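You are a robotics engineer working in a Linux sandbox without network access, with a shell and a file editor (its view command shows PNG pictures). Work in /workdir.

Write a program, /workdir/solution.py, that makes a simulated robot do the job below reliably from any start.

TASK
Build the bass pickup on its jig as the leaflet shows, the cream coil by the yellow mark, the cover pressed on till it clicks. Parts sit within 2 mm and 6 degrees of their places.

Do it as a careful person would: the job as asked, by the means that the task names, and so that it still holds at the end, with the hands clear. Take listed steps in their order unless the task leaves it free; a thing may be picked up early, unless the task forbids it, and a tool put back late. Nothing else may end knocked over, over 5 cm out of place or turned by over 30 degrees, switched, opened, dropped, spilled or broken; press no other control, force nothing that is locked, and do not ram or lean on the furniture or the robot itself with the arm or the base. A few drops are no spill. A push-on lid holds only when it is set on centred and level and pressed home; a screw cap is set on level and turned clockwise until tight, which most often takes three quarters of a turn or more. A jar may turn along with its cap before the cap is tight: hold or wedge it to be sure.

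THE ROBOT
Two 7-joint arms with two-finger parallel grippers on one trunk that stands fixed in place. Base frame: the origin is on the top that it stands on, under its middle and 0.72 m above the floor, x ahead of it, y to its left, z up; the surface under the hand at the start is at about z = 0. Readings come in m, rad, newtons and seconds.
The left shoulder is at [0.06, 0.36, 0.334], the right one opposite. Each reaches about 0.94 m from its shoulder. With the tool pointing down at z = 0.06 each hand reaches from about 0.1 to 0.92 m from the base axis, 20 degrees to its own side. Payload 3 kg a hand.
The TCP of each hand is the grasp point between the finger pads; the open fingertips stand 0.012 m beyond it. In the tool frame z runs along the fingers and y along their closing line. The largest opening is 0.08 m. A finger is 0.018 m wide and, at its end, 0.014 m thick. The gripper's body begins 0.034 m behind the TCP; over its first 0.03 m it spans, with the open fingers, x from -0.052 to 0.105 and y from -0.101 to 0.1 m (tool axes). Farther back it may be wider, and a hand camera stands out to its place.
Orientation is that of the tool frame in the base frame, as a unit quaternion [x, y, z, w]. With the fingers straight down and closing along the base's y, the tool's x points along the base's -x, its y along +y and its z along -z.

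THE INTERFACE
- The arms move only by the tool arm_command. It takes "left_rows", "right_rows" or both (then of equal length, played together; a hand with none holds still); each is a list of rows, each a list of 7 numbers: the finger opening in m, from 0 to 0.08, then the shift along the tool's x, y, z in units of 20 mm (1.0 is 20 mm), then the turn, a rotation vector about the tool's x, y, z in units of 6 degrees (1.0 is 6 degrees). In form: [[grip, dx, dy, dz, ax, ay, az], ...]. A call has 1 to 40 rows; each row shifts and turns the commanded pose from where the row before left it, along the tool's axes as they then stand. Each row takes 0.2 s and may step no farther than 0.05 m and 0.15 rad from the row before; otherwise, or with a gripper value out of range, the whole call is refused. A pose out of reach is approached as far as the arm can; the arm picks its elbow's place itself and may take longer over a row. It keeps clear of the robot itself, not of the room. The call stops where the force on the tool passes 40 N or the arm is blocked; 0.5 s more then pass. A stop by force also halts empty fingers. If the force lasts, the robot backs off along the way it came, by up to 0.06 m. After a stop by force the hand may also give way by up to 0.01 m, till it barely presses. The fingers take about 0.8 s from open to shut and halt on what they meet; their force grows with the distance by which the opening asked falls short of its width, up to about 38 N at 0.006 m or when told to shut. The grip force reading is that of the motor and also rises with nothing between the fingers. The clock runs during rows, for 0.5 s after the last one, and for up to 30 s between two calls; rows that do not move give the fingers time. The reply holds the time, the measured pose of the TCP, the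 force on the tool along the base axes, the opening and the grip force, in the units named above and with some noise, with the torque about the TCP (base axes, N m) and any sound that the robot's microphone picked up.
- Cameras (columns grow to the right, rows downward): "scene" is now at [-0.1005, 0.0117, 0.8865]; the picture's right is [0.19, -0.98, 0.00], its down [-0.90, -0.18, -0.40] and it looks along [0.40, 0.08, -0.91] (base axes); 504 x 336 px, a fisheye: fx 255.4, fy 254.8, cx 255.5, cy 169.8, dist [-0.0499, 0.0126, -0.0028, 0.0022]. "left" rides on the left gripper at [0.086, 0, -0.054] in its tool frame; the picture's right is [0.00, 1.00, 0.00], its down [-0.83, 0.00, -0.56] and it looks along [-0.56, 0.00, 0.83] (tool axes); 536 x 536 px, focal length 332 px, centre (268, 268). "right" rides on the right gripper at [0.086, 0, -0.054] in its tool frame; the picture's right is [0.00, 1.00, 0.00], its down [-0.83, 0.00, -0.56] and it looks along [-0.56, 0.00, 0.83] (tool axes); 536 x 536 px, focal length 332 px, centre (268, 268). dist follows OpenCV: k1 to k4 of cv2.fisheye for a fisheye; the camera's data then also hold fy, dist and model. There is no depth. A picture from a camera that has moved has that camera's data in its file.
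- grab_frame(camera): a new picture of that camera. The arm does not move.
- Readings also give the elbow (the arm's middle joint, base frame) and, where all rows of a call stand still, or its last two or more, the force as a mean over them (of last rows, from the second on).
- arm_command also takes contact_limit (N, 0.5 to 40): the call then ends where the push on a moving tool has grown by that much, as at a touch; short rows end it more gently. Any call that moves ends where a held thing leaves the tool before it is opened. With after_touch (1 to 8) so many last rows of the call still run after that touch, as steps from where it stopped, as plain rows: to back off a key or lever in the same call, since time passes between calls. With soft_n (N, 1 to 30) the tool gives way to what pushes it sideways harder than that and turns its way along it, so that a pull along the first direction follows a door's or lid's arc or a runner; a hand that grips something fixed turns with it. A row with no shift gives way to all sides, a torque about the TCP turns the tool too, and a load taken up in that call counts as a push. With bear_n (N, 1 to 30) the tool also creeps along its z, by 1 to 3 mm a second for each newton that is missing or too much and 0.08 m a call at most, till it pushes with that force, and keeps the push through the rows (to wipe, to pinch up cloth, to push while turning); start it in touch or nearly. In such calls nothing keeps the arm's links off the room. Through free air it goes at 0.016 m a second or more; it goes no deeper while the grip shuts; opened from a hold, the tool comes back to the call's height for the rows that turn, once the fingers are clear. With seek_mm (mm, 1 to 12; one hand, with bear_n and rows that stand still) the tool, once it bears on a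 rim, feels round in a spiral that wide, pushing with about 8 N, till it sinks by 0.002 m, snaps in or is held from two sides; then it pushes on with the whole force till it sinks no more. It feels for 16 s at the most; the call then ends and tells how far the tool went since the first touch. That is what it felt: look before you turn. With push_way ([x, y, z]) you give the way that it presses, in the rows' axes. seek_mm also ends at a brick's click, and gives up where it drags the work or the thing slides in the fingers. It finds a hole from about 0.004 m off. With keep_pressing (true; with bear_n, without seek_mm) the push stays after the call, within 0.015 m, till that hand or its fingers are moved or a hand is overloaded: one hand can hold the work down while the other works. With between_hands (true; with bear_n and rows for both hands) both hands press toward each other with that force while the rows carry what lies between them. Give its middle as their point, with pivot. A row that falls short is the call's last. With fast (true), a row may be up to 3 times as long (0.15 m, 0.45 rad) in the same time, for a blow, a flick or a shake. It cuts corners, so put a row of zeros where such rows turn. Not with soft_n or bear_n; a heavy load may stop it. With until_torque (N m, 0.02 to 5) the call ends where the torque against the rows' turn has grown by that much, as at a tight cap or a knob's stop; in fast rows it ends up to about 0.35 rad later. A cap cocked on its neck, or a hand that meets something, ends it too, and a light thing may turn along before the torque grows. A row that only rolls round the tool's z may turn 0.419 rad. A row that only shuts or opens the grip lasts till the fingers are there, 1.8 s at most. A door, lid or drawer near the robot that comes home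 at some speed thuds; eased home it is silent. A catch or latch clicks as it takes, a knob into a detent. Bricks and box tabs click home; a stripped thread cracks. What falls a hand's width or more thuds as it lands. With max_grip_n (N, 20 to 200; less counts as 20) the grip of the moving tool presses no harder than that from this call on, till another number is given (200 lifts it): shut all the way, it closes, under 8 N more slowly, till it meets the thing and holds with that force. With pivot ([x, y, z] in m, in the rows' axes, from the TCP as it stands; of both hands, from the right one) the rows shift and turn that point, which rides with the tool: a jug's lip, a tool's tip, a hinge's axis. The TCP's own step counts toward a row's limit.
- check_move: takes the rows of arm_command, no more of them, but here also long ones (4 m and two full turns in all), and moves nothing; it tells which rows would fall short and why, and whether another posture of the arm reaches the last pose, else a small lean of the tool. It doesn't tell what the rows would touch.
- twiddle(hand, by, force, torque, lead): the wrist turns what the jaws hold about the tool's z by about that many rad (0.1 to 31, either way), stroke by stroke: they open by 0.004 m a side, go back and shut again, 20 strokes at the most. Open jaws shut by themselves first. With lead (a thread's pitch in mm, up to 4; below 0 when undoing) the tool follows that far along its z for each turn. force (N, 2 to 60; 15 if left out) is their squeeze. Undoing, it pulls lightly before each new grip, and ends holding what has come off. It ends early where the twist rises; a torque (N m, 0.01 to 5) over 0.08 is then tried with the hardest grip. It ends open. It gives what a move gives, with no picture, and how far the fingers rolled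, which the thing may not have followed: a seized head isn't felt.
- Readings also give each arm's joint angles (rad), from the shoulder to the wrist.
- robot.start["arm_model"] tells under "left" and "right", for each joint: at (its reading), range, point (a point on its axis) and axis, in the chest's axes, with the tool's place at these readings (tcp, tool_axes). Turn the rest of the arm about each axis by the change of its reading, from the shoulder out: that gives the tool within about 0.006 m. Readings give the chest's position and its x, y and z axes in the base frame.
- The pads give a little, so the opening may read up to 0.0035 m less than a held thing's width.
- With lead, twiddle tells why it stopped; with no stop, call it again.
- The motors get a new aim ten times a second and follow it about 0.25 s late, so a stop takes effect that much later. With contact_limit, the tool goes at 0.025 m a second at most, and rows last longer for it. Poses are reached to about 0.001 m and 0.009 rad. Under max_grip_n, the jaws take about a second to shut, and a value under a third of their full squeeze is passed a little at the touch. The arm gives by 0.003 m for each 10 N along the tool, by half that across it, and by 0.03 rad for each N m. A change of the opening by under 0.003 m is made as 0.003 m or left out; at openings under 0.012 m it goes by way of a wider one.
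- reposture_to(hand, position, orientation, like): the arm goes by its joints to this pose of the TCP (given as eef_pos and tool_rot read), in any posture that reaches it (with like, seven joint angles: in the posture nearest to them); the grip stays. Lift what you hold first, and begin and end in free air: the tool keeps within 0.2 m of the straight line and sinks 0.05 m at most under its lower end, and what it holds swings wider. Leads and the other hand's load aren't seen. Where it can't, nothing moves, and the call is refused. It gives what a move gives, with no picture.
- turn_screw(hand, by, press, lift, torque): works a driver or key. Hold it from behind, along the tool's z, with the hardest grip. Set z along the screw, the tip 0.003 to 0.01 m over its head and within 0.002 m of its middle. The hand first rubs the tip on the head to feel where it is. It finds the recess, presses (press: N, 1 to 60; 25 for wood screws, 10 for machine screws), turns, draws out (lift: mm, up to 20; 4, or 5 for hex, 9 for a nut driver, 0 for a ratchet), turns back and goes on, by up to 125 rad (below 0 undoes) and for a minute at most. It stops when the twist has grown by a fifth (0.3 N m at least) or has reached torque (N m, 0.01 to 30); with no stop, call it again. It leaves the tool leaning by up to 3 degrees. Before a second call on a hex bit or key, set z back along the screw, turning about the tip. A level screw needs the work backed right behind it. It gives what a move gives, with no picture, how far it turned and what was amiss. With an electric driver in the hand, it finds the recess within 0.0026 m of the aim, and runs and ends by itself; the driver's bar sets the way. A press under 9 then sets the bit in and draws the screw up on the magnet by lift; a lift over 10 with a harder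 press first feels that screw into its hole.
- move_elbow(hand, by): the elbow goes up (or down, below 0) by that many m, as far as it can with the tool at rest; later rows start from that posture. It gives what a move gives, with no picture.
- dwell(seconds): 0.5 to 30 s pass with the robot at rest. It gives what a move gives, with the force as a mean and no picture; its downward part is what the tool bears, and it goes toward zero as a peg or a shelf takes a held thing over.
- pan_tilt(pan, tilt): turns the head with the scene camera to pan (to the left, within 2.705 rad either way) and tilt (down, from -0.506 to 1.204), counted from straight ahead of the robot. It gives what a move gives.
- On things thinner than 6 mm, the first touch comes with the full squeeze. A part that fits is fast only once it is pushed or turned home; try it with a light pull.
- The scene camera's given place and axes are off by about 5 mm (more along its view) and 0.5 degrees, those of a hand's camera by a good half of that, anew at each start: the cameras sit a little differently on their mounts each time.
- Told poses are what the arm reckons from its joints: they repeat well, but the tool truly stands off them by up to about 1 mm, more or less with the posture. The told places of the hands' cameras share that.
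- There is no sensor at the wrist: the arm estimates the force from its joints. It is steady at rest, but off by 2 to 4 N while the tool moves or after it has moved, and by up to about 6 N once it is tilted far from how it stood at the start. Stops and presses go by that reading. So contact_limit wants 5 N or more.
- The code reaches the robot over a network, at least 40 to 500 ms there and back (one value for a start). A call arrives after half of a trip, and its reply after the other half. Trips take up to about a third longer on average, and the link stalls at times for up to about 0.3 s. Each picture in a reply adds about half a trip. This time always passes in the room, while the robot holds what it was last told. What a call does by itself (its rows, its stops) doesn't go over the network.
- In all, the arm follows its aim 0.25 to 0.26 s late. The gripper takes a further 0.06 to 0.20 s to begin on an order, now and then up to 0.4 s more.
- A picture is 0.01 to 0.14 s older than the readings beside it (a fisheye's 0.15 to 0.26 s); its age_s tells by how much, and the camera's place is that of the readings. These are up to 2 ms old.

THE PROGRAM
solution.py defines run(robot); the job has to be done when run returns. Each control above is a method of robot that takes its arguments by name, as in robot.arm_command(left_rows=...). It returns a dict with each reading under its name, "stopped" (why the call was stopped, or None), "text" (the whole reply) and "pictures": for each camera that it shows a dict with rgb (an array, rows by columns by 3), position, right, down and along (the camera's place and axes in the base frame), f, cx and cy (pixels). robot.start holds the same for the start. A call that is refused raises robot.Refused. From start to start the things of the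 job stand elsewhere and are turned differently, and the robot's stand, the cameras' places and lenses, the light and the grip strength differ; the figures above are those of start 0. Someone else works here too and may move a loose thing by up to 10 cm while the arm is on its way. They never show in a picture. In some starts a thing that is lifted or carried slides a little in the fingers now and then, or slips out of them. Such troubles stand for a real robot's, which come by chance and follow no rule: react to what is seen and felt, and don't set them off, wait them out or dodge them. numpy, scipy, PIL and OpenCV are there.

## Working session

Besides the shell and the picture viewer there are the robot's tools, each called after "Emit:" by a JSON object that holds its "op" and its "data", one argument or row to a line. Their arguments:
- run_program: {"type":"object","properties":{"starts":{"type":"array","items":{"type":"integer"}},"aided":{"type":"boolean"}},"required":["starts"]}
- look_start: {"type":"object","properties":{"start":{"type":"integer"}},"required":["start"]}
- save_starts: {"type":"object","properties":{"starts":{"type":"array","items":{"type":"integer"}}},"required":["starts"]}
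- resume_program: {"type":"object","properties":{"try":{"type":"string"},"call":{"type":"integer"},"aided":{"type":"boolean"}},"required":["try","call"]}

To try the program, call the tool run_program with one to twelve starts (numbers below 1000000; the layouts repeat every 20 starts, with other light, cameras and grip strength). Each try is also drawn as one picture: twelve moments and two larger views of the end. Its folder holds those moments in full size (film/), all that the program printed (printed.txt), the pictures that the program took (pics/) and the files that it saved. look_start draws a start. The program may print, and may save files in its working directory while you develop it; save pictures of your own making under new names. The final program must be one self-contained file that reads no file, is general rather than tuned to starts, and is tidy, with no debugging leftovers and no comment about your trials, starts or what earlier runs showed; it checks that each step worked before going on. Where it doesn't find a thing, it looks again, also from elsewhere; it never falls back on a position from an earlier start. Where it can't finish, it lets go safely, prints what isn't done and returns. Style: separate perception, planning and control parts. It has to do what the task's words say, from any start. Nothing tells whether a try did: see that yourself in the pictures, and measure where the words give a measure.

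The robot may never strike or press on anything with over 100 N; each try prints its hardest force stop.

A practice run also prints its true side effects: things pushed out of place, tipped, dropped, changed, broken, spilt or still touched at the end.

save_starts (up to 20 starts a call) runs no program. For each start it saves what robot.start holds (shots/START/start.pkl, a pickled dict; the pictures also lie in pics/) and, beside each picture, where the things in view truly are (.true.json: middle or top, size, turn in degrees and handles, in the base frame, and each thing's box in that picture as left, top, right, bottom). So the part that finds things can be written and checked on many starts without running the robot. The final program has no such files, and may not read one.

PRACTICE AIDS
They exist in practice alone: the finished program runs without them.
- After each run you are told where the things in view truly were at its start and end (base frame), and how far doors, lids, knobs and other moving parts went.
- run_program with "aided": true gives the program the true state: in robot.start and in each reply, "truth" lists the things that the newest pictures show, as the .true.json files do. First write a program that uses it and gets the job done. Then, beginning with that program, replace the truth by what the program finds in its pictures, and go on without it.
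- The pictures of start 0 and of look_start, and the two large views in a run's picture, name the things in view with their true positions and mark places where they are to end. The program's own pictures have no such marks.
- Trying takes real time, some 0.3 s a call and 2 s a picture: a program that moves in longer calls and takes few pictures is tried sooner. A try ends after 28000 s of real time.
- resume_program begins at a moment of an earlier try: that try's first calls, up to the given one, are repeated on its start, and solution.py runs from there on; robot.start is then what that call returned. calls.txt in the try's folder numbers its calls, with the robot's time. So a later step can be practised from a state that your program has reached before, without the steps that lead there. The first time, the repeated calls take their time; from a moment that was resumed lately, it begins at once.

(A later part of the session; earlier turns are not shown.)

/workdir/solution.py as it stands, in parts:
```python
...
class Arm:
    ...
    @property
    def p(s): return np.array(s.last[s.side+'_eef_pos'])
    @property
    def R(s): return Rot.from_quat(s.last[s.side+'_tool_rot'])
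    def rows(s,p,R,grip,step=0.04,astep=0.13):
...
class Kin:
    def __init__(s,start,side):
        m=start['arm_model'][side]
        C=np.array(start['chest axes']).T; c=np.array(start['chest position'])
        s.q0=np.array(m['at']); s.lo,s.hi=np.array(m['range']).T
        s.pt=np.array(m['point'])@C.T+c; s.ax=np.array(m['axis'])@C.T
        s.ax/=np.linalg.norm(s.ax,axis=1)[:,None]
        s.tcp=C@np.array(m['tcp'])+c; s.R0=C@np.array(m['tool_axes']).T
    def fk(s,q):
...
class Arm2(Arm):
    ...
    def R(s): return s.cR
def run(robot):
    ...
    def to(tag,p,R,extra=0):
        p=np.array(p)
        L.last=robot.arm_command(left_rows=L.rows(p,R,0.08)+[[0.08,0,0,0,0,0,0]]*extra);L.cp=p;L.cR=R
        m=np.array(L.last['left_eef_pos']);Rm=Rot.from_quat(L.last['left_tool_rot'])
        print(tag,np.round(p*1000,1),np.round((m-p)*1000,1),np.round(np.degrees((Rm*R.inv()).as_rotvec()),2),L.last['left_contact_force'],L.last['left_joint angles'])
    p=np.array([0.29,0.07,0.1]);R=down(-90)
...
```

```bash
cd /workdir; mkdir -p src; cat > src/a_geometry.py <<'E'
"""Builds the bass pickup on its jig: base plate, ferrite bar, coils, pole pieces and cover."""
import itertools
from dataclasses import dataclass

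import cv2
import numpy as np
from scipy import ndimage
from scipy.spatial.transform import Rotation

MM = 0.001
UP = np.array([0.0, 0.0, 1.0])


class Failure(Exception):
    """A step did not work."""


# ======================================================================== geometry
# A pose is a 4 x 4 matrix. Lengths are in metres and angles in degrees.

def shift(x=0.0, y=0.0, z=0.0):
    pose = np.eye(4)
    pose[:3, 3] = x, y, z
    return pose


def turn(axis, degrees):
    pose = np.eye(4)
    i, j = {"x": (1, 2), "y": (2, 0), "z": (0, 1)}[axis]
    c, s = np.cos(np.radians(degrees)), np.sin(np.radians(degrees))
    pose[i, i], pose[i, j], pose[j, i], pose[j, j] = c, -s, s, c
    return pose


def nudge(step):
    """The pose for three shifts and a rotation vector."""
    pose = shift(*step[:3])
    pose[:3, :3] = cv2.Rodrigues(np.asarray(step[3:], float))[0]
    return pose


def step_of(pose):
    """The inverse of nudge."""
    return np.r_[pose[:3, 3], Rotation.from_matrix(pose[:3, :3]).as_rotvec()]


def inverse(pose):
    result = np.eye(4)
    result[:3, :3] = pose[:3, :3].T
    result[:3, 3] = -pose[:3, :3].T @ pose[:3, 3]
    return result


def carry(pose, points):
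    return np.asarray(points) @ pose[:3, :3].T + pose[:3, 3]


def unit(vectors):
    return vectors / np.maximum(np.linalg.norm(vectors, axis=-1, keepdims=True), 1e-12)


def wrap(degrees, period=360.0):
    return (degrees + period / 2) % period - period / 2


def yaw_of(pose):
    return np.degrees(np.arctan2(pose[1, 0], pose[0, 0]))


def tilt_of(pose):
    return np.degrees(np.arccos(np.clip(pose[2, 2], -1, 1)))


def distance(a, b):
    return np.linalg.norm(a[:3, 3] - b[:3, 3])


def angle(a, b):
    return np.degrees(np.arccos(np.clip((np.trace(a[:3, :3].T @ b[:3, :3]) - 1) / 2, -1, 1)))


def tool_down(position, heading, pitch=0.0):
    """Fingers down and the camera facing along heading; pitch makes the camera look more steeply."""
    return shift(*position) @ turn("z", heading) @ turn("y", 180 + pitch)


E
cat > dev/ctl0.py <<'E'
class Kinematics:
    def __init__(self, start, side):
        model = start["arm_model"][side]
        chest = shift(*start["chest position"])
        chest[:3, :3] = np.transpose(start["chest axes"])
        self.zero = np.array(model["at"])
        self.low, self.high = np.transpose(model["range"])
        self.points = carry(chest, model["point"])
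        self.axes = unit(np.array(model["axis"]) @ chest[:3, :3].T)
        tool = shift(*model["tcp"])
        tool[:3, :3] = Rotation.from_matrix(np.transpose(model["tool_axes"])).as_matrix()
        self.tool = chest @ tool
        self.shoulder = self.points[0]

    def forward(self, joints):
        pose, points, axes = np.eye(4), [], []
        for point, axis, change in zip(self.points, self.axes, joints - self.zero):
            points.append(carry(pose, point))
            axes.append(pose[:3, :3] @ axis)
            joint = nudge(np.r_[point, axis * change])
            joint[:3, 3] -= joint[:3, :3] @ point
            pose = pose @ joint
        return pose @ self.tool, np.array(points), np.array(axes)

    def posture(self, pose):
        way = pose[:3, 3] - self.shoulder
        bearing = np.degrees(np.arctan2(way[1], way[0]))
        middle = np.degrees(self.low[6] + self.high[6]) / 2
        heading = np.degrees(np.arctan2(-pose[0, 1], pose[1, 1]))
        roll = middle + wrap((heading - bearing) * -np.sign(self.axes[0, 2]) - middle)
        margin = np.array([0.1, 0.1, 0.1, 0.06, 0.1, 0.1, 0.15])
        low, high = self.low + margin, self.high - margin
        low[3] = 0.95
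        for swing in (0.0, 0.5, -0.5):
            joints = np.array([np.radians(bearing) * np.sign(self.axes[0, 2]) - swing, 0.2, swing, 2.2, 0.0, 0.7, np.radians(roll)])
            for _ in range(60):
                reached, points, axes = self.forward(joints)
                error = np.r_[pose[:3, 3] - reached[:3, 3], 0.3 * cv2.Rodrigues(pose[:3, :3] @ reached[:3, :3].T)[0].ravel()]
                if np.linalg.norm(error) < 1e-4:
                    return joints
                jacobian = np.vstack([np.cross(axes, reached[:3, 3] - points).T, 0.3 * axes.T])
                step = jacobian.T @ np.linalg.solve(jacobian @ jacobian.T + 1e-4 * np.eye(6), error)
                joints = np.clip(joints + step * min(1.0, 0.3 / np.abs(step).max()), low, high)
        return None

class Arm:
    def __init__(s,robot,side):
        s.robot=robot;s.side=side;s.kin=Kinematics(robot.start,side);s.note(robot.start);s.aim=s.pose;s.grip=0.08
    def note(s,r):
        s.last=r
        s.pose=shift(*r[s.side+'_eef_pos']);s.pose[:3,:3]=Rotation.from_quat(r[s.side+'_tool_rot']).as_matrix()
        if r['stopped']: s.aim=s.pose; print('STOP',r['stopped'])
    def move(s,*poses,grip=None,step=0.04,**k):
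        if grip is not None: s.grip=grip
        rows=[]
        for p in poses:
            d=step_of(inverse(s.aim)@p)
            n=int(max(1,np.ceil(np.linalg.norm(d[:3])/step),np.ceil(np.linalg.norm(d[3:])/0.14)))
            for i in range(n):
                r=step_of(inverse(nudge(d*i/n))@nudge(d*(i+1)/n))
                rows.append([s.grip,*(r[:3]/0.02).tolist(),*(r[3:]/np.radians(6)).tolist()])
            s.aim=p
        for i in range(0,len(rows),40):
            s.note(s.robot.arm_command(**{s.side+'_rows':rows[i:i+40]},**k))
            if s.last['stopped']: break
        s.report('move',poses[-1])
    def report(s,tag,p):
        print(s.side,tag,np.round(p[:3,3],3),np.round((s.pose-p)[:3,3]*1000,1),round(angle(s.pose,p),2),s.last[s.side+'_joint angles'],s.last['time_s'])
    def travel(s,p):
        q=s.kin.posture(p)
        if q is None: print('NOIK',s.side,p[:3,3]); return False
        try: r=s.robot.reposture_to(hand=s.side,position=p[:3,3].tolist(),orientation=Rotation.from_matrix(p[:3,:3]).as_quat().tolist(),like=q.tolist())
        except s.robot.Refused as e: print('REFUSED',s.side,p[:3,3],e); return False
        s.aim=p; s.note(r); s.report('travel',p); return True
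    def snap(s,name):
        import pickle
        r=s.robot.grab_frame(camera=s.side)
        r['tool']=s.pose; r['gap']=s.last[s.side+'_finger_gap']
        pickle.dump(r,open(name+'.pkl','wb'))
        return r
E
cat src/a_geometry.py dev/ctl0.py > solution.py; cat >> solution.py <<'E'
def looking(target,heading,pitch,dist):
    p=tool_down([0,0,0],heading,pitch)
    at=carry(p,np.array([0.086,0,-0.054])+dist*np.array([-np.sin(np.radians(26)),0,np.cos(np.radians(26))]))
    return shift(*(np.array(target)-at))@p
def run(robot):
    import io,contextlib
    out=io.StringIO()
    with contextlib.redirect_stdout(out): run2(robot)
    open('log.txt','w').write(out.getvalue())
    for l in out.getvalue().splitlines():
        if l[:4] in('STOP','NOIK','REFU'): print(l)
def run2(robot):
    L=Arm(robot,'left');R=Arm(robot,'right')
    J=np.array([t for t in robot.start['truth'] if t['name']=='pickup jig'][0]['centre']);J[2]=0.02
    R.move(shift(0,-0.10,0)@R.aim)
    parkR=tool_down([0.26,-0.68,0.25],-58);parkL=tool_down([0.26,0.68,0.25],58)
    R.travel(parkR)
    L.move(shift(-0.08,0.06,0)@L.aim)
    L.travel(tool_down([0.29,0.05,0.24],0,15)); L.snap('find')
    L.travel(tool_down([0.27,0.05,0.17],-90,0))
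    for i,(h,p,d) in enumerate([(-90,0,0.15),(0,0,0.15),(-180,0,0.15),(-90,18,0.15)]):
        if L.travel(looking(J,h,p,d)): L.snap(f'jl{i}')
    for i,(dx,dy,h,p,d) in enumerate([(-.02,-.17,-90,12,.23),(-.02,-.30,-90,8,.23),(-.02,-.29,-180,15,.21),(-.02,-.17,-180,15,.21),(-.02,-.17,0,12,.21),(-.02,-.29,0,12,.21)]):
        if L.travel(looking(J+[dx,dy,0],h,p,d)): L.snap(f'p{i}')
    L.travel(tool_down([0.30,0.10,0.2],-45,0))
    L.travel(parkL)
    R.travel(tool_down([0.385,-0.36,0.12],0,0))
    R.travel(tool_down([0.27,-0.10,0.12],50,0))
    for i,(h,p,d) in enumerate([(90,0,0.15),(0,0,0.15),(180,0,0.15),(90,18,0.15)]):
        if R.travel(looking(J,h,p,d)): R.snap(f'jr{i}')
    for i,(dx,dy,h,p,d) in enumerate([(.04,.17,90,10,.25),(.04,.28,75,5,.25),(.06,.22,20,10,.23),(-.02,.19,90,0,.14),(-.02,.29,90,0,.14)]):
        if R.travel(looking(J+[dx,dy,0],h,p,d)): R.snap(f'c{i}')
E
```

```text
(no output)
```

Emit:
{"op": "run_program", "data": {
  "starts": [0,1],
  "aided": true
}}

```text
start 0: the program ran to its end; ended at 69 s after 43 calls; force stops 0; side effects: none; picture: runs/006_start0/film.png
truly, at the start (base frame, m): pickup base plate middle [0.268, 0.339, 0.02], turned -87.0 degrees; ferrite bar middle [0.273, 0.224, 0.019], turned -87.0 degrees; cream coil middle [0.364, 0.311, 0.015], turned -9.0 degrees; red coil middle [0.394, 0.197, 0.015], turned -106.0 degrees; gold pole piece middle [0.353, -0.108, 0.011], turned -53.0 degrees; pickup cover middle [0.306, -0.258, 0.019], turned 121.0 degrees; boom microphone middle [0.48, -0.12, 0.287], turned 90.0 degrees; pedal leaflet middle [0.604, 0.03, 0.133], turned -90.0 degrees; pickup jig middle [0.29, 0.07, 0.027], turned -90.0 degrees; coil board middle [0.31, 0.286, 0.008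], turned -87.0 degrees; pole board middle [0.27, -0.165, 0.008], turned -90.0 degrees; pickup leaflet middle [0.604, 0.455, 0.133], turned -90.0 degrees
truly, at the end (base frame, m): pickup base plate middle [0.268, 0.339, 0.02], turned -87.0 degrees; ferrite bar middle [0.273, 0.224, 0.019], turned -87.0 degrees; cream coil middle [0.364, 0.311, 0.015], turned -9.0 degrees; silver pole piece middle [0.271, -0.047, 0.019], turned 35.0 degrees; silver pole piece middle [0.331, -0.069, 0.019], turned -80.0 degrees; silver pole piece middle [0.232, -0.255, 0.019], turned 34.0 degrees; silver pole piece middle [0.191, -0.201, 0.005], turned 88.0 degrees; red coil middle [0.394, 0.197, 0.015], turned -106.0 degrees; gold pole piece middle [0.353, -0.108, 0.011], turned -53.0 degrees; gold pole piece middle [0.293, -0.139, 0.019], turned -90.0 degrees; gold pole piece middle [0.201, -0.141, 0.011], turned 122.0 degrees; pickup cover middle [0.306, -0.258, 0.019], turned 121.0 degrees; coil board middle [0.31, 0.286, 0.008], turned -87.0 degrees; pickup jig middle [0.29, 0.07, 0.027], turned -90.0 degrees; pickup leaflet middle [0.604, 0.455, 0.133], turned -90.0 degrees; pedal leaflet middle [0.604, 0.03, 0.133], turned -90.0 degrees
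REFUSED left [ 0.27       -0.2365738   0.17329964] it found no way there; nothing moved
REFUSED left [ 0.2409765  -0.22        0.15172328] it found no way there; nothing moved
REFUSED right [0.32776752 0.34166826 0.1921052 ] it found no way there; nothing moved
REFUSED right [0.27       0.28462804 0.09183117] it found no way there; nothing moved
REFUSED right [0.27       0.38462804 0.09183117] it found no way there; nothing moved

start 1: the program ran to its end; ended at 82 s after 44 calls; force stops 0; side effects: none; picture: runs/006_start1/film.png
truly, at the start (base frame, m): pickup base plate middle [0.265, 0.275, 0.02], turned -90.0 degrees; ferrite bar middle [0.265, 0.16, 0.019], turned -90.0 degrees; cream coil middle [0.398, 0.288, 0.013], turned 123.0 degrees; silver pole piece middle [0.342, -0.29, 0.011], turned 2.0 degrees; red coil middle [0.328, 0.243, 0.015], turned 97.0 degrees; gold pole piece middle [0.308, -0.296, 0.019], turned -67.0 degrees; pickup cover middle [0.27, -0.347, 0.019], turned 0.0 degrees; boom microphone middle [0.48, -0.22, 0.287], turned 90.0 degrees; pedal leaflet middle [0.604, -0.07, 0.133], turned -90.0 degrees; pickup jig middle [0.29, -0.03, 0.027], turned -90.0 degrees; pole board middle [0.27, -0.265, 0.008], turned -90.0 degrees; coil board middle [0.305, 0.22, 0.008], turned -90.0 degrees
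truly, at the end (base frame, m): pickup base plate middle [0.265, 0.275, 0.02], turned -90.0 degrees; ferrite bar middle [0.265, 0.16, 0.019], turned -90.0 degrees; cream coil middle [0.398, 0.288, 0.013], turned 123.0 degrees; silver pole piece middle [0.348, -0.214, 0.005], turned -91.0 degrees; silver pole piece middle [0.342, -0.29, 0.011], turned 2.0 degrees; silver pole piece middle [0.248, -0.239, 0.019], turned -90.0 degrees; silver pole piece middle [0.21, -0.285, 0.019], turned 75.0 degrees; red coil middle [0.328, 0.243, 0.015], turned 97.0 degrees; gold pole piece middle [0.216, -0.164, 0.019], turned -136.0 degrees; gold pole piece middle [0.247, -0.171, 0.019], turned -10.0 degrees; gold pole piece middle [0.209, -0.248, 0.019], turned 95.0 degrees; gold pole piece middle [0.308, -0.296, 0.019], turned -67.0 degrees; pickup cover middle [0.27, -0.347, 0.019], turned 0.0 degrees; coil board middle [0.305, 0.22, 0.008], turned -90.0 degrees; pickup jig middle [0.29, -0.03, 0.027], turned -90.0 degrees; pickup leaflet middle [0.604, 0.355, 0.133], turned -90.0 degrees
REFUSED left [ 0.27       -0.3365738   0.17329964] it found no way there; nothing moved
REFUSED left [ 0.2409765  -0.32        0.15172328] it found no way there; nothing moved
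REFUSED left [ 0.29208986 -0.32        0.15306173] it found no way there; nothing moved
REFUSED right [0.27       0.28462804 0.09183117] it found no way there; nothing moved
```

```bash
cd /workdir; cat runs/006_start0/log.txt
```

```text
right move [ 0.59  -0.398  0.249] [-0.4 -0.8  0.4] 0.26 [-0.024, 0.052, -0.051, 2.231, 0.007, 0.859, -0.08] 1.3
right travel [ 0.26 -0.68  0.25] [-0.3  0.6 -0.1] 0.19 [-1.03, -0.407, 0.019, 2.724, 0.01, 0.824, -0.01] 3.9
left move [0.391 0.174 0.328] [-0.3 -0.1 -0.7] 0.16 [0.405, -0.517, 0.099, 2.595, 0.058, 1.059, 0.466] 5.4
left travel [0.29 0.05 0.24] [-0.4 -0.1  0.1] 0.29 [0.82, -0.262, 0.04, 2.587, 0.239, 1.004, 0.71] 7.0
left travel [0.27 0.05 0.17] [-0.3 -0.3 -0.4] 0.11 [0.967, -0.211, 0.01, 2.801, 0.003, 0.548, -0.595] 10.2
left travel [0.29  0.05  0.101] [0.2 0.3 0.3] 0.23 [0.937, 0.047, -0.005, 2.77, 0.003, 0.321, -0.637] 11.6
left travel [0.31  0.07  0.101] [-0.3  0.2 -0.2] 0.23 [0.942, 0.042, -0.08, 2.78, 0.017, 0.316, 0.845] 14.9
left travel [0.27  0.07  0.101] [ 0.3  0.2 -0.2] 0.16 [0.866, -0.01, 0.079, 2.855, 0.01, 0.297, -2.208] 20.4
left travel [0.29  0.026 0.091] [-0.4  0.  -0.2] 0.21 [1.002, 0.194, 0.009, 2.52, -0.258, 0.709, -0.342] 24.3
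left travel [ 0.27  -0.117  0.172] [-0.5  0.3 -0.1] 0.19 [1.15, 0.243, 0.03, 2.161, -0.11, 0.939, -0.321] 26.4
REFUSED left [ 0.27       -0.2365738   0.17329964] it found no way there; nothing moved
REFUSED left [ 0.2409765  -0.22        0.15172328] it found no way there; nothing moved
left travel [ 0.241 -0.1    0.152] [ 0.1 -0.4 -0. ] 0.26 [1.295, 0.131, -0.073, 2.456, -0.497, 0.511, -1.489] 29.9
left travel [ 0.292 -0.1    0.153] [0.  0.2 0.1] 0.24 [0.995, 0.227, 0.066, 2.267, 0.244, 0.763, 0.874] 34.4
left travel [ 0.292 -0.22   0.153] [-0.3 -0.2  0.1] 0.12 [1.096, 0.492, 0.058, 1.85, 0.209, 0.897, 1.009] 36.5
left travel [0.3 0.1 0.2] [-0.4  0.1  0. ] 0.18 [0.817, -0.365, 0.01, 2.843, 0.007, 0.665, 0.031] 39.5
left travel [0.26 0.68 0.25] [ 0.2  0.  -0.3] 0.15 [-1.023, -0.405, 0.01, 2.723, 0.005, 0.824, -0.002] 43.4
right travel [ 0.385 -0.36   0.12 ] [ 0.4 -0.1 -0.3] 0.34 [-0.01, -0.168, 0.012, 2.958, -0.003, 0.353, 0.005] 46.0
right travel [ 0.27 -0.1   0.12] [ 0.3  0.4 -0.2] 0.13 [0.857, -0.143, 0.04, 2.932, 0.019, 0.354, 0.003] 48.4
right travel [0.29  0.09  0.101] [-0.7  0.5 -0.2] 0.16 [1.072, 0.293, 0.026, 2.379, -0.016, 0.471, -0.456] 50.3
right travel [0.31  0.07  0.101] [-0.3  0.1  0.1] 0.16 [1.051, 0.276, -0.005, 2.407, -0.002, 0.459, 1.047] 53.7
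right travel [0.27  0.07  0.101] [-0.2  0.1  0.4] 0.11 [1.056, 0.236, 0.058, 2.473, -0.031, 0.431, -2.002] 59.1
right travel [0.29  0.114 0.091] [-0.1 -0.1 -0.1] 0.07 [1.147, 0.459, 0.005, 2.072, -0.164, 0.908, -0.298] 62.8
right travel [0.33  0.246 0.192] [-0.2 -0.5 -0.2] 0.33 [1.157, 0.586, 0.016, 1.562, -0.086, 1.157, -0.361] 65.0
REFUSED right [0.32776752 0.34166826 0.1921052 ] it found no way there; nothing moved
right travel [0.361 0.294 0.173] [ 0.4 -0.4 -0.3] 0.27 [1.087, 0.785, 0.03, 1.283, 0.11, 1.203, 0.714] 68.1
REFUSED right [0.27       0.28462804 0.09183117] it found no way there; nothing moved
REFUSED right [0.27       0.38462804 0.09183117] it found no way there; nothing moved
```

View /workdir/runs/006_start0/film.png

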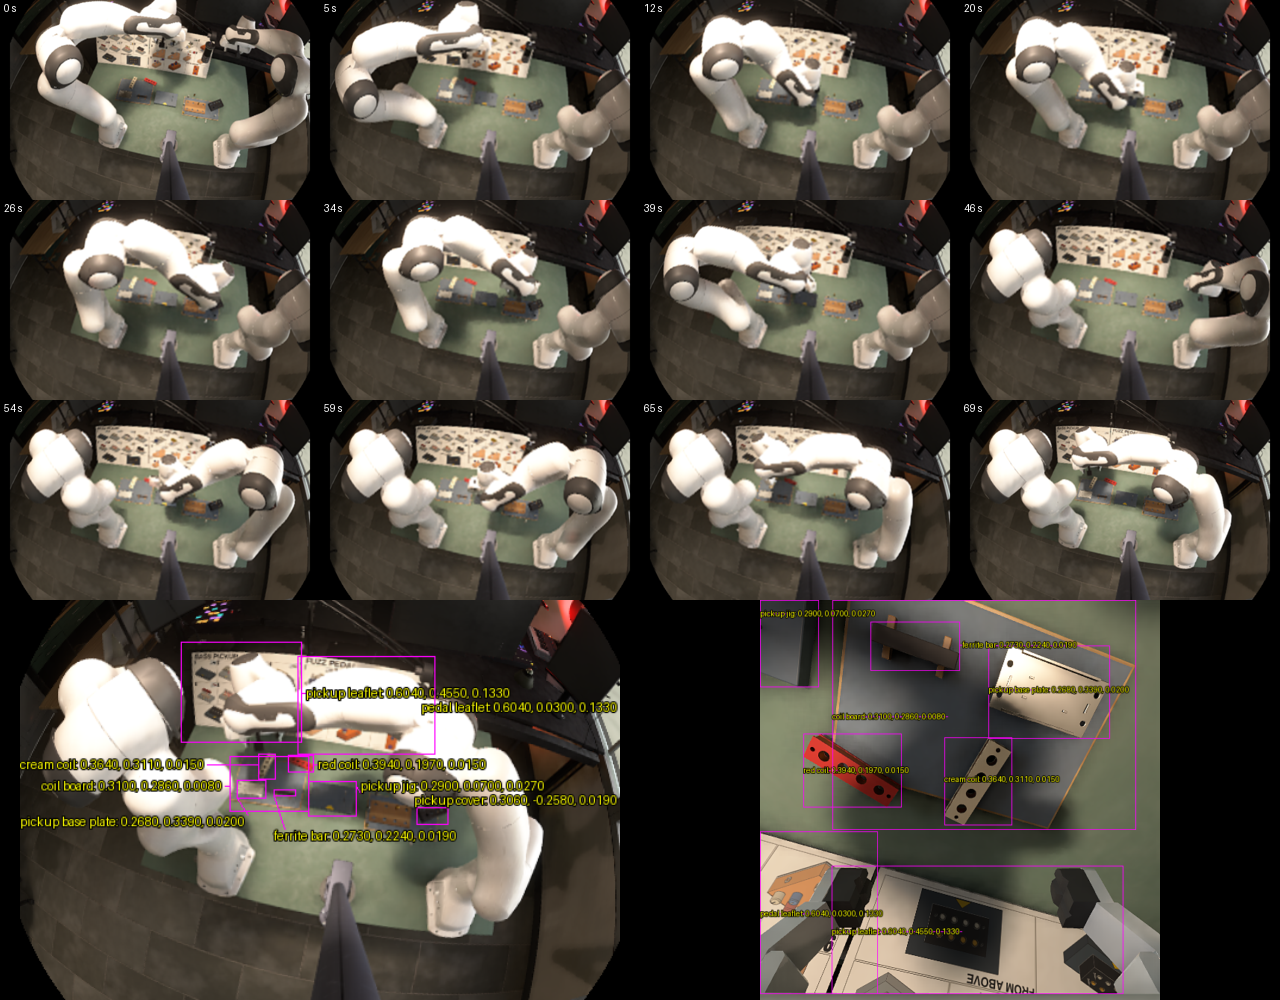

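```bash
cd /workdir; cp solution.py dev/collect_v0.py; cat src/a_geometry.py dev/ctl0.py > solution.py; cat >> solution.py <<'E'
def chk(A,tag,*poses):
    rows=[];a=A.aim
    for p in poses:
        r=step_of(inverse(a)@p);a=p
        rows.append([A.grip,*(r[:3]/0.02).tolist(),*(r[3:]/np.radians(6)).tolist()])
    r=A.robot.check_move(**{A.side+'_rows':rows})
    print('CHK',tag,r['text'][:600])
def run(robot):
    L=Arm(robot,'left');R=Arm(robot,'right')
    R.move(shift(0,-0.10,0)@R.aim)
    parkR=tool_down([0.26,-0.68,0.25],-58);parkL=tool_down([0.26,0.68,0.25],58)
    R.travel(parkR)
    L.move(shift(-0.08,0.06,0)@L.aim)
    L.travel(tool_down([0.3,0.15,0.1],-90,0))
    chk(L,'L own',tool_down([0.30,0.25,0.05],-90),*[tool_down([0.30-0.01*i,0.325,0.05],-90) for i in range(12)])
    for y in [0.325,0.375]:
      for x in [0.265,0.232]:
        print(x,y,[L.kin.posture(tool_down([x,y,0.07],h)) for h in (90,-90)])
    L.travel(parkL)
    R.travel(tool_down([0.385,-0.36,0.12],0,0))
    R.travel(tool_down([0.27,-0.10,0.12],50,0))
    R.move(tool_down([0.33,0.25,0.1],90,0))
    for z in [0.03,0.1]:
      for h in [90,0]:
        chk(R,f'R z{z} h{h}',tool_down([0.33,0.25,z],h),*[tool_down([0.30-0.01*i,0.325,z],h) for i in range(12)])
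    R.move(tool_down([0.28,0.325,0.07],90,0))
    R.move(tool_down([0.22,0.325,0.07],90,0),step=0.01); print(R.last['text'][-400:])
    R.move(tool_down([0.30,-0.1,0.15],90,0))
    R.travel(tool_down([0.33,-0.16,0.13],90,-45))
    L.travel(tool_down([0.33,0.16,0.13],-90,-45))
    R.move(tool_down([0.33,-0.06,0.16],90,-45),grip=0.01)
    L.move(tool_down([0.33,0.06,0.16],-90,-45),grip=0.02)
    chk(L,'hand',*[R.aim@shift(-0.06+0.003*i,0,0.007)@turn('y',90)@turn('z',180) for i in range(16)])
    robot.grab_frame(camera='scene')
E
```

```text
(no output)
```

Emit:
{"op": "run_program", "data": {
  "starts": [0],
  "aided": true
}}

```text
start 0: the program ran to its end; ended at 40 s after 22 calls; force stops 0; side effects: none; picture: runs/007_start0/film.png
truly, at the start (base frame, m): pickup base plate middle [0.268, 0.339, 0.02], turned -87.0 degrees; ferrite bar middle [0.273, 0.224, 0.019], turned -87.0 degrees; cream coil middle [0.364, 0.311, 0.015], turned -9.0 degrees; red coil middle [0.394, 0.197, 0.015], turned -106.0 degrees; gold pole piece middle [0.353, -0.108, 0.011], turned -53.0 degrees; pickup cover middle [0.306, -0.258, 0.019], turned 121.0 degrees; boom microphone middle [0.48, -0.12, 0.287], turned 90.0 degrees; pedal leaflet middle [0.604, 0.03, 0.133], turned -90.0 degrees; pickup jig middle [0.29, 0.07, 0.027], turned -90.0 degrees; coil board middle [0.31, 0.286, 0.008], turned -87.0 degrees; pole board middle [0.27, -0.165, 0.008], turned -90.0 degrees; pickup leaflet middle [0.604, 0.455, 0.133], turned -90.0 degrees
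truly, at the end (base frame, m): pickup base plate middle [0.268, 0.339, 0.02], turned -87.0 degrees; ferrite bar middle [0.273, 0.224, 0.019], turned -87.0 degrees; cream coil middle [0.364, 0.311, 0.015], turned -9.0 degrees; silver pole piece middle [0.271, -0.047, 0.019], turned 35.0 degrees; silver pole piece middle [0.331, -0.069, 0.019], turned -80.0 degrees; red coil middle [0.394, 0.197, 0.015], turned -106.0 degrees; gold pole piece middle [0.353, -0.108, 0.011], turned -53.0 degrees; pickup cover middle [0.306, -0.258, 0.019], turned 121.0 degrees; pickup jig middle [0.29, 0.07, 0.027], turned -90.0 degrees; pole board middle [0.27, -0.165, 0.008], turned -90.0 degrees; boom microphone middle [0.48, -0.12, 0.287], turned 90.0 degrees; coil board middle [0.31, 0.286, 0.008], turned -87.0 degrees; pedal leaflet middle [0.604, 0.03, 0.133], turned -90.0 degrees
one]
left travel [0.26 0.68 0.25] [-0.4  0.3  0.3] 0.28 [-1.031, -0.407, 0.017, 2.724, 0.009, 0.82, -0.009] 12.6
right travel [ 0.385 -0.36   0.12 ] [ 0.  -0.2 -0.2] 0.16 [-0.012, -0.171, 0.014, 2.964, 0.007, 0.347, -0.003] 15.2
right travel [ 0.27 -0.1   0.12] [ 0.4  0.5 -0.1] 0.31 [0.859, -0.145, 0.037, 2.934, 0.012, 0.349, 0.016] 17.6
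right move [0.33 0.25 0.1 ] [0.  0.8 0. ] 0.36 [1.009, 0.668, 0.162, 1.733, -0.15, 0.757, -0.323] 20.1
CHK R z0.03 h90 right hand would fall short: row 7, 8, 9, 10, 11, 12, 13 (row 7: the arm would meet the robot's body; short by 0.012 m and 0.0 rad; no clear posture reaches the last pose from here)
CHK R z0.03 h0 right hand would fall short: row 6, 7, 8, 9, 10, 11, 12, 13 (row 6: the arm would meet the robot's body; short by 0.01 m and 0.0 rad; no clear posture reaches the last pose from here)
CHK R z0.1 h90 right hand would fall short: row 6, 7, 8, 9, 10, 11, 12, 13 (row 6: the arm would meet the robot's body; short by 0.01 m and 0.0 rad; no clear posture reaches the last pose from here)
CHK R z0.1 h0 right hand would fall short: row 7, 8, 9, 10, 11, 12, 13 (row 7: the arm would meet the robot's body; short by 0.01 m and 0.0 rad; no clear posture reaches the last pose from here; it does with the tool turned by [0.367, 0.367, 0.0] rad about the base axes)
right move [0.28  0.325 0.07 ] [ 0.7 -0.4  0.4] 0.41 [0.867, 0.948, 0.51, 1.431, -0.532, 0.904, -0.03] 23.3
right move [0.22  0.325 0.07 ] [42.   0.2  0.1] 0.36 [0.731, 1.03, 0.737, 1.442, -0.773, 0.974, 0.105] 25.1
442, -0.773, 0.974, 0.105]
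right_elbow: [0.248, -0.117, 0.4449]
right hand out of reach, approached as far as the arm can: row 3 (row 3: the arm would meet the robot's body; short by 0.008 m and 0.0 rad)
right joints allow a turn about the tool's z of: [0.0, -3.84]
chest position: [-0.0001, -0.0, 0.3339]
chest axes: [[1.0, 0.0, 0.0], [0.0, 1.0, 0.0], [0.0, 0.0, 1.0]]
head pan, tilt: [0.195, 1.154]
right move [ 0.3  -0.1   0.15] [41.3  0.5  0.7] 0.0 [-1.213, 0.361, 1.841, 2.742, -0.649, 0.599, -0.365] 28.1
right travel [ 0.33 -0.16  0.13] [-0.2 -0.1 -0.2] 0.32 [0.501, -0.15, -0.059, 2.925, 1.621, 0.688, -2.62] 32.2
left travel [0.33 0.16 0.13] [-0.9 -0.4 -0.3] 0.19 [0.447, -0.148, 0.0, 2.925, 1.628, 0.693, -2.618] 36.7
right move [ 0.33 -0.06  0.16] [-1.   0.  -0.3] 0.18 [0.648, -0.12, 0.112, 2.786, 1.78, 0.564, -2.447] 38.1
left move [0.33 0.06 0.16] [-0.6  0.   0.1] 0.24 [0.592, -0.122, 0.166, 2.787, 1.785, 0.571, -2.449] 39.6
CHK hand every row is in reach
```

```bash
cd /workdir; head -c 4200 runs/007_start0/printed.txt | tail -n +5
```

```text
CHK L own left hand would fall short: row 5, 6, 7, 8, 9, 10, 11, 12, 13 (row 5: joint 4 at its end (1 is at the shoulder); short by 0.009 m and 0.0 rad; no clear posture reaches the last pose from here)
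0.265 0.325 [None, None]
0.232 0.325 [None, None]
0.265 0.375 [None, None]
0.232 0.375 [None, None]
left travel [0.26 0.68 0.25] [-0.4  0.3  0.3] 0.28 [-1.031, -0.407, 0.017, 2.724, 0.009, 0.82, -0.009] 12.6
right travel [ 0.385 -0.36   0.12 ] [ 0.  -0.2 -0.2] 0.16 [-0.012, -0.171, 0.014, 2.964, 0.007, 0.347, -0.003] 15.2
right travel [ 0.27 -0.1   0.12] [ 0.4  0.5 -0.1] 0.31 [0.859, -0.145, 0.037, 2.934, 0.012, 0.349, 0.016] 17.6
right move [0.33 0.25 0.1 ] [0.  0.8 0. ] 0.36 [1.009, 0.668, 0.162, 1.733, -0.15, 0.757, -0.323] 20.1
CHK R z0.03 h90 right hand would fall short: row 7, 8, 9, 10, 11, 12, 13 (row 7: the arm would meet the robot's body; short by 0.012 m and 0.0 rad; no clear posture reaches the last pose from here)
CHK R z0.03 h0 right hand would fall short: row 6, 7, 8, 9, 10, 11, 12, 13 (row 6: the arm would meet the robot's body; short by 0.01 m and 0.0 rad; no clear posture reaches the last pose from here)
CHK R z0.1 h90 right hand would fall short: row 6, 7, 8, 9, 10, 11, 12, 13 (row 6: the arm would meet the robot's body; short by 0.01 m and 0.0 rad; no clear posture reaches the last pose from here)
CHK R z0.1 h0 right hand would fall short: row 7, 8, 9, 10, 11, 12, 13 (row 7: the arm would meet the robot's body; short by 0.01 m and 0.0 rad; no clear posture reaches the last pose from here; it does with the tool turned by [0.367, 0.367, 0.0] rad about the base axes)
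right move [0.28  0.325 0.07 ] [ 0.7 -0.4  0.4] 0.41 [0.867, 0.948, 0.51, 1.431, -0.532, 0.904, -0.03] 23.3
right move [0.22  0.325 0.07 ] [42.   0.2  0.1] 0.36 [0.731, 1.03, 0.737, 1.442, -0.773, 0.974, 0.105] 25.1
442, -0.773, 0.974, 0.105]
right_elbow: [0.248, -0.117, 0.4449]
right hand out of reach, approached as far as the arm can: row 3 (row 3: the arm would meet the robot's body; short by 0.008 m and 0.0 rad)
right joints allow a turn about the tool's z of: [0.0, -3.84]
chest position: [-0.0001, -0.0, 0.3339]
chest axes: [[1.0, 0.0, 0.0], [0.0, 1.0, 0.0], [0.0, 0.0, 1.0]]
head pan, tilt: [0.195, 1.154]
right move [ 0.3  -0.1   0.15] [41.3  0.5  0.7] 0.0 [-1.213, 0.361, 1.841, 2.742, -0.649, 0.599, -0.365] 28.1
right travel [ 0.33 -0.16  0.13] [-0.2 -0.1 -0.2] 0.32 [0.501, -0.15, -0.059, 2.925, 1.621, 0.688, -2.62] 32.2
left travel [0.33 0.16 0.13] [-0.9 -0.4 -0.3] 0.19 [0.447, -0.148, 0.0, 2.925, 1.628, 0.693, -2.618] 36.7
right move [ 0.33 -0.06  0.16] [-1.   0.  -0.3] 0.18 [0.648, -0.12, 0.112, 2.786, 1.78, 0.564, -2.447] 38.1
left move [0.33 0.06 0.16] [-0.6  0.   0.1] 0.24 [0.592, -0.122, 0.166, 2.787, 1.785, 0.571, -2.449] 39.6
CHK hand every row is in reach
```

```bash
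cd /workdir; python3 - <<'E'
s=open('dev/collect_v0.py').read()
s=s.replace("""print('REFUSED',s.side,p[:3,3],e); return False""","""
            print('refused'); s.move(p)
            if distance(s.pose,p)>0.003: s.aim=s.pose; print('short')
            return True""")
s=s.replace("""    open('log.txt','w')""","""    open('log.txt','w')""")
open('solution.py','w').write(s); open('dev/collect_v1.py','w').write(s)
E
```

```text
(no output)
```

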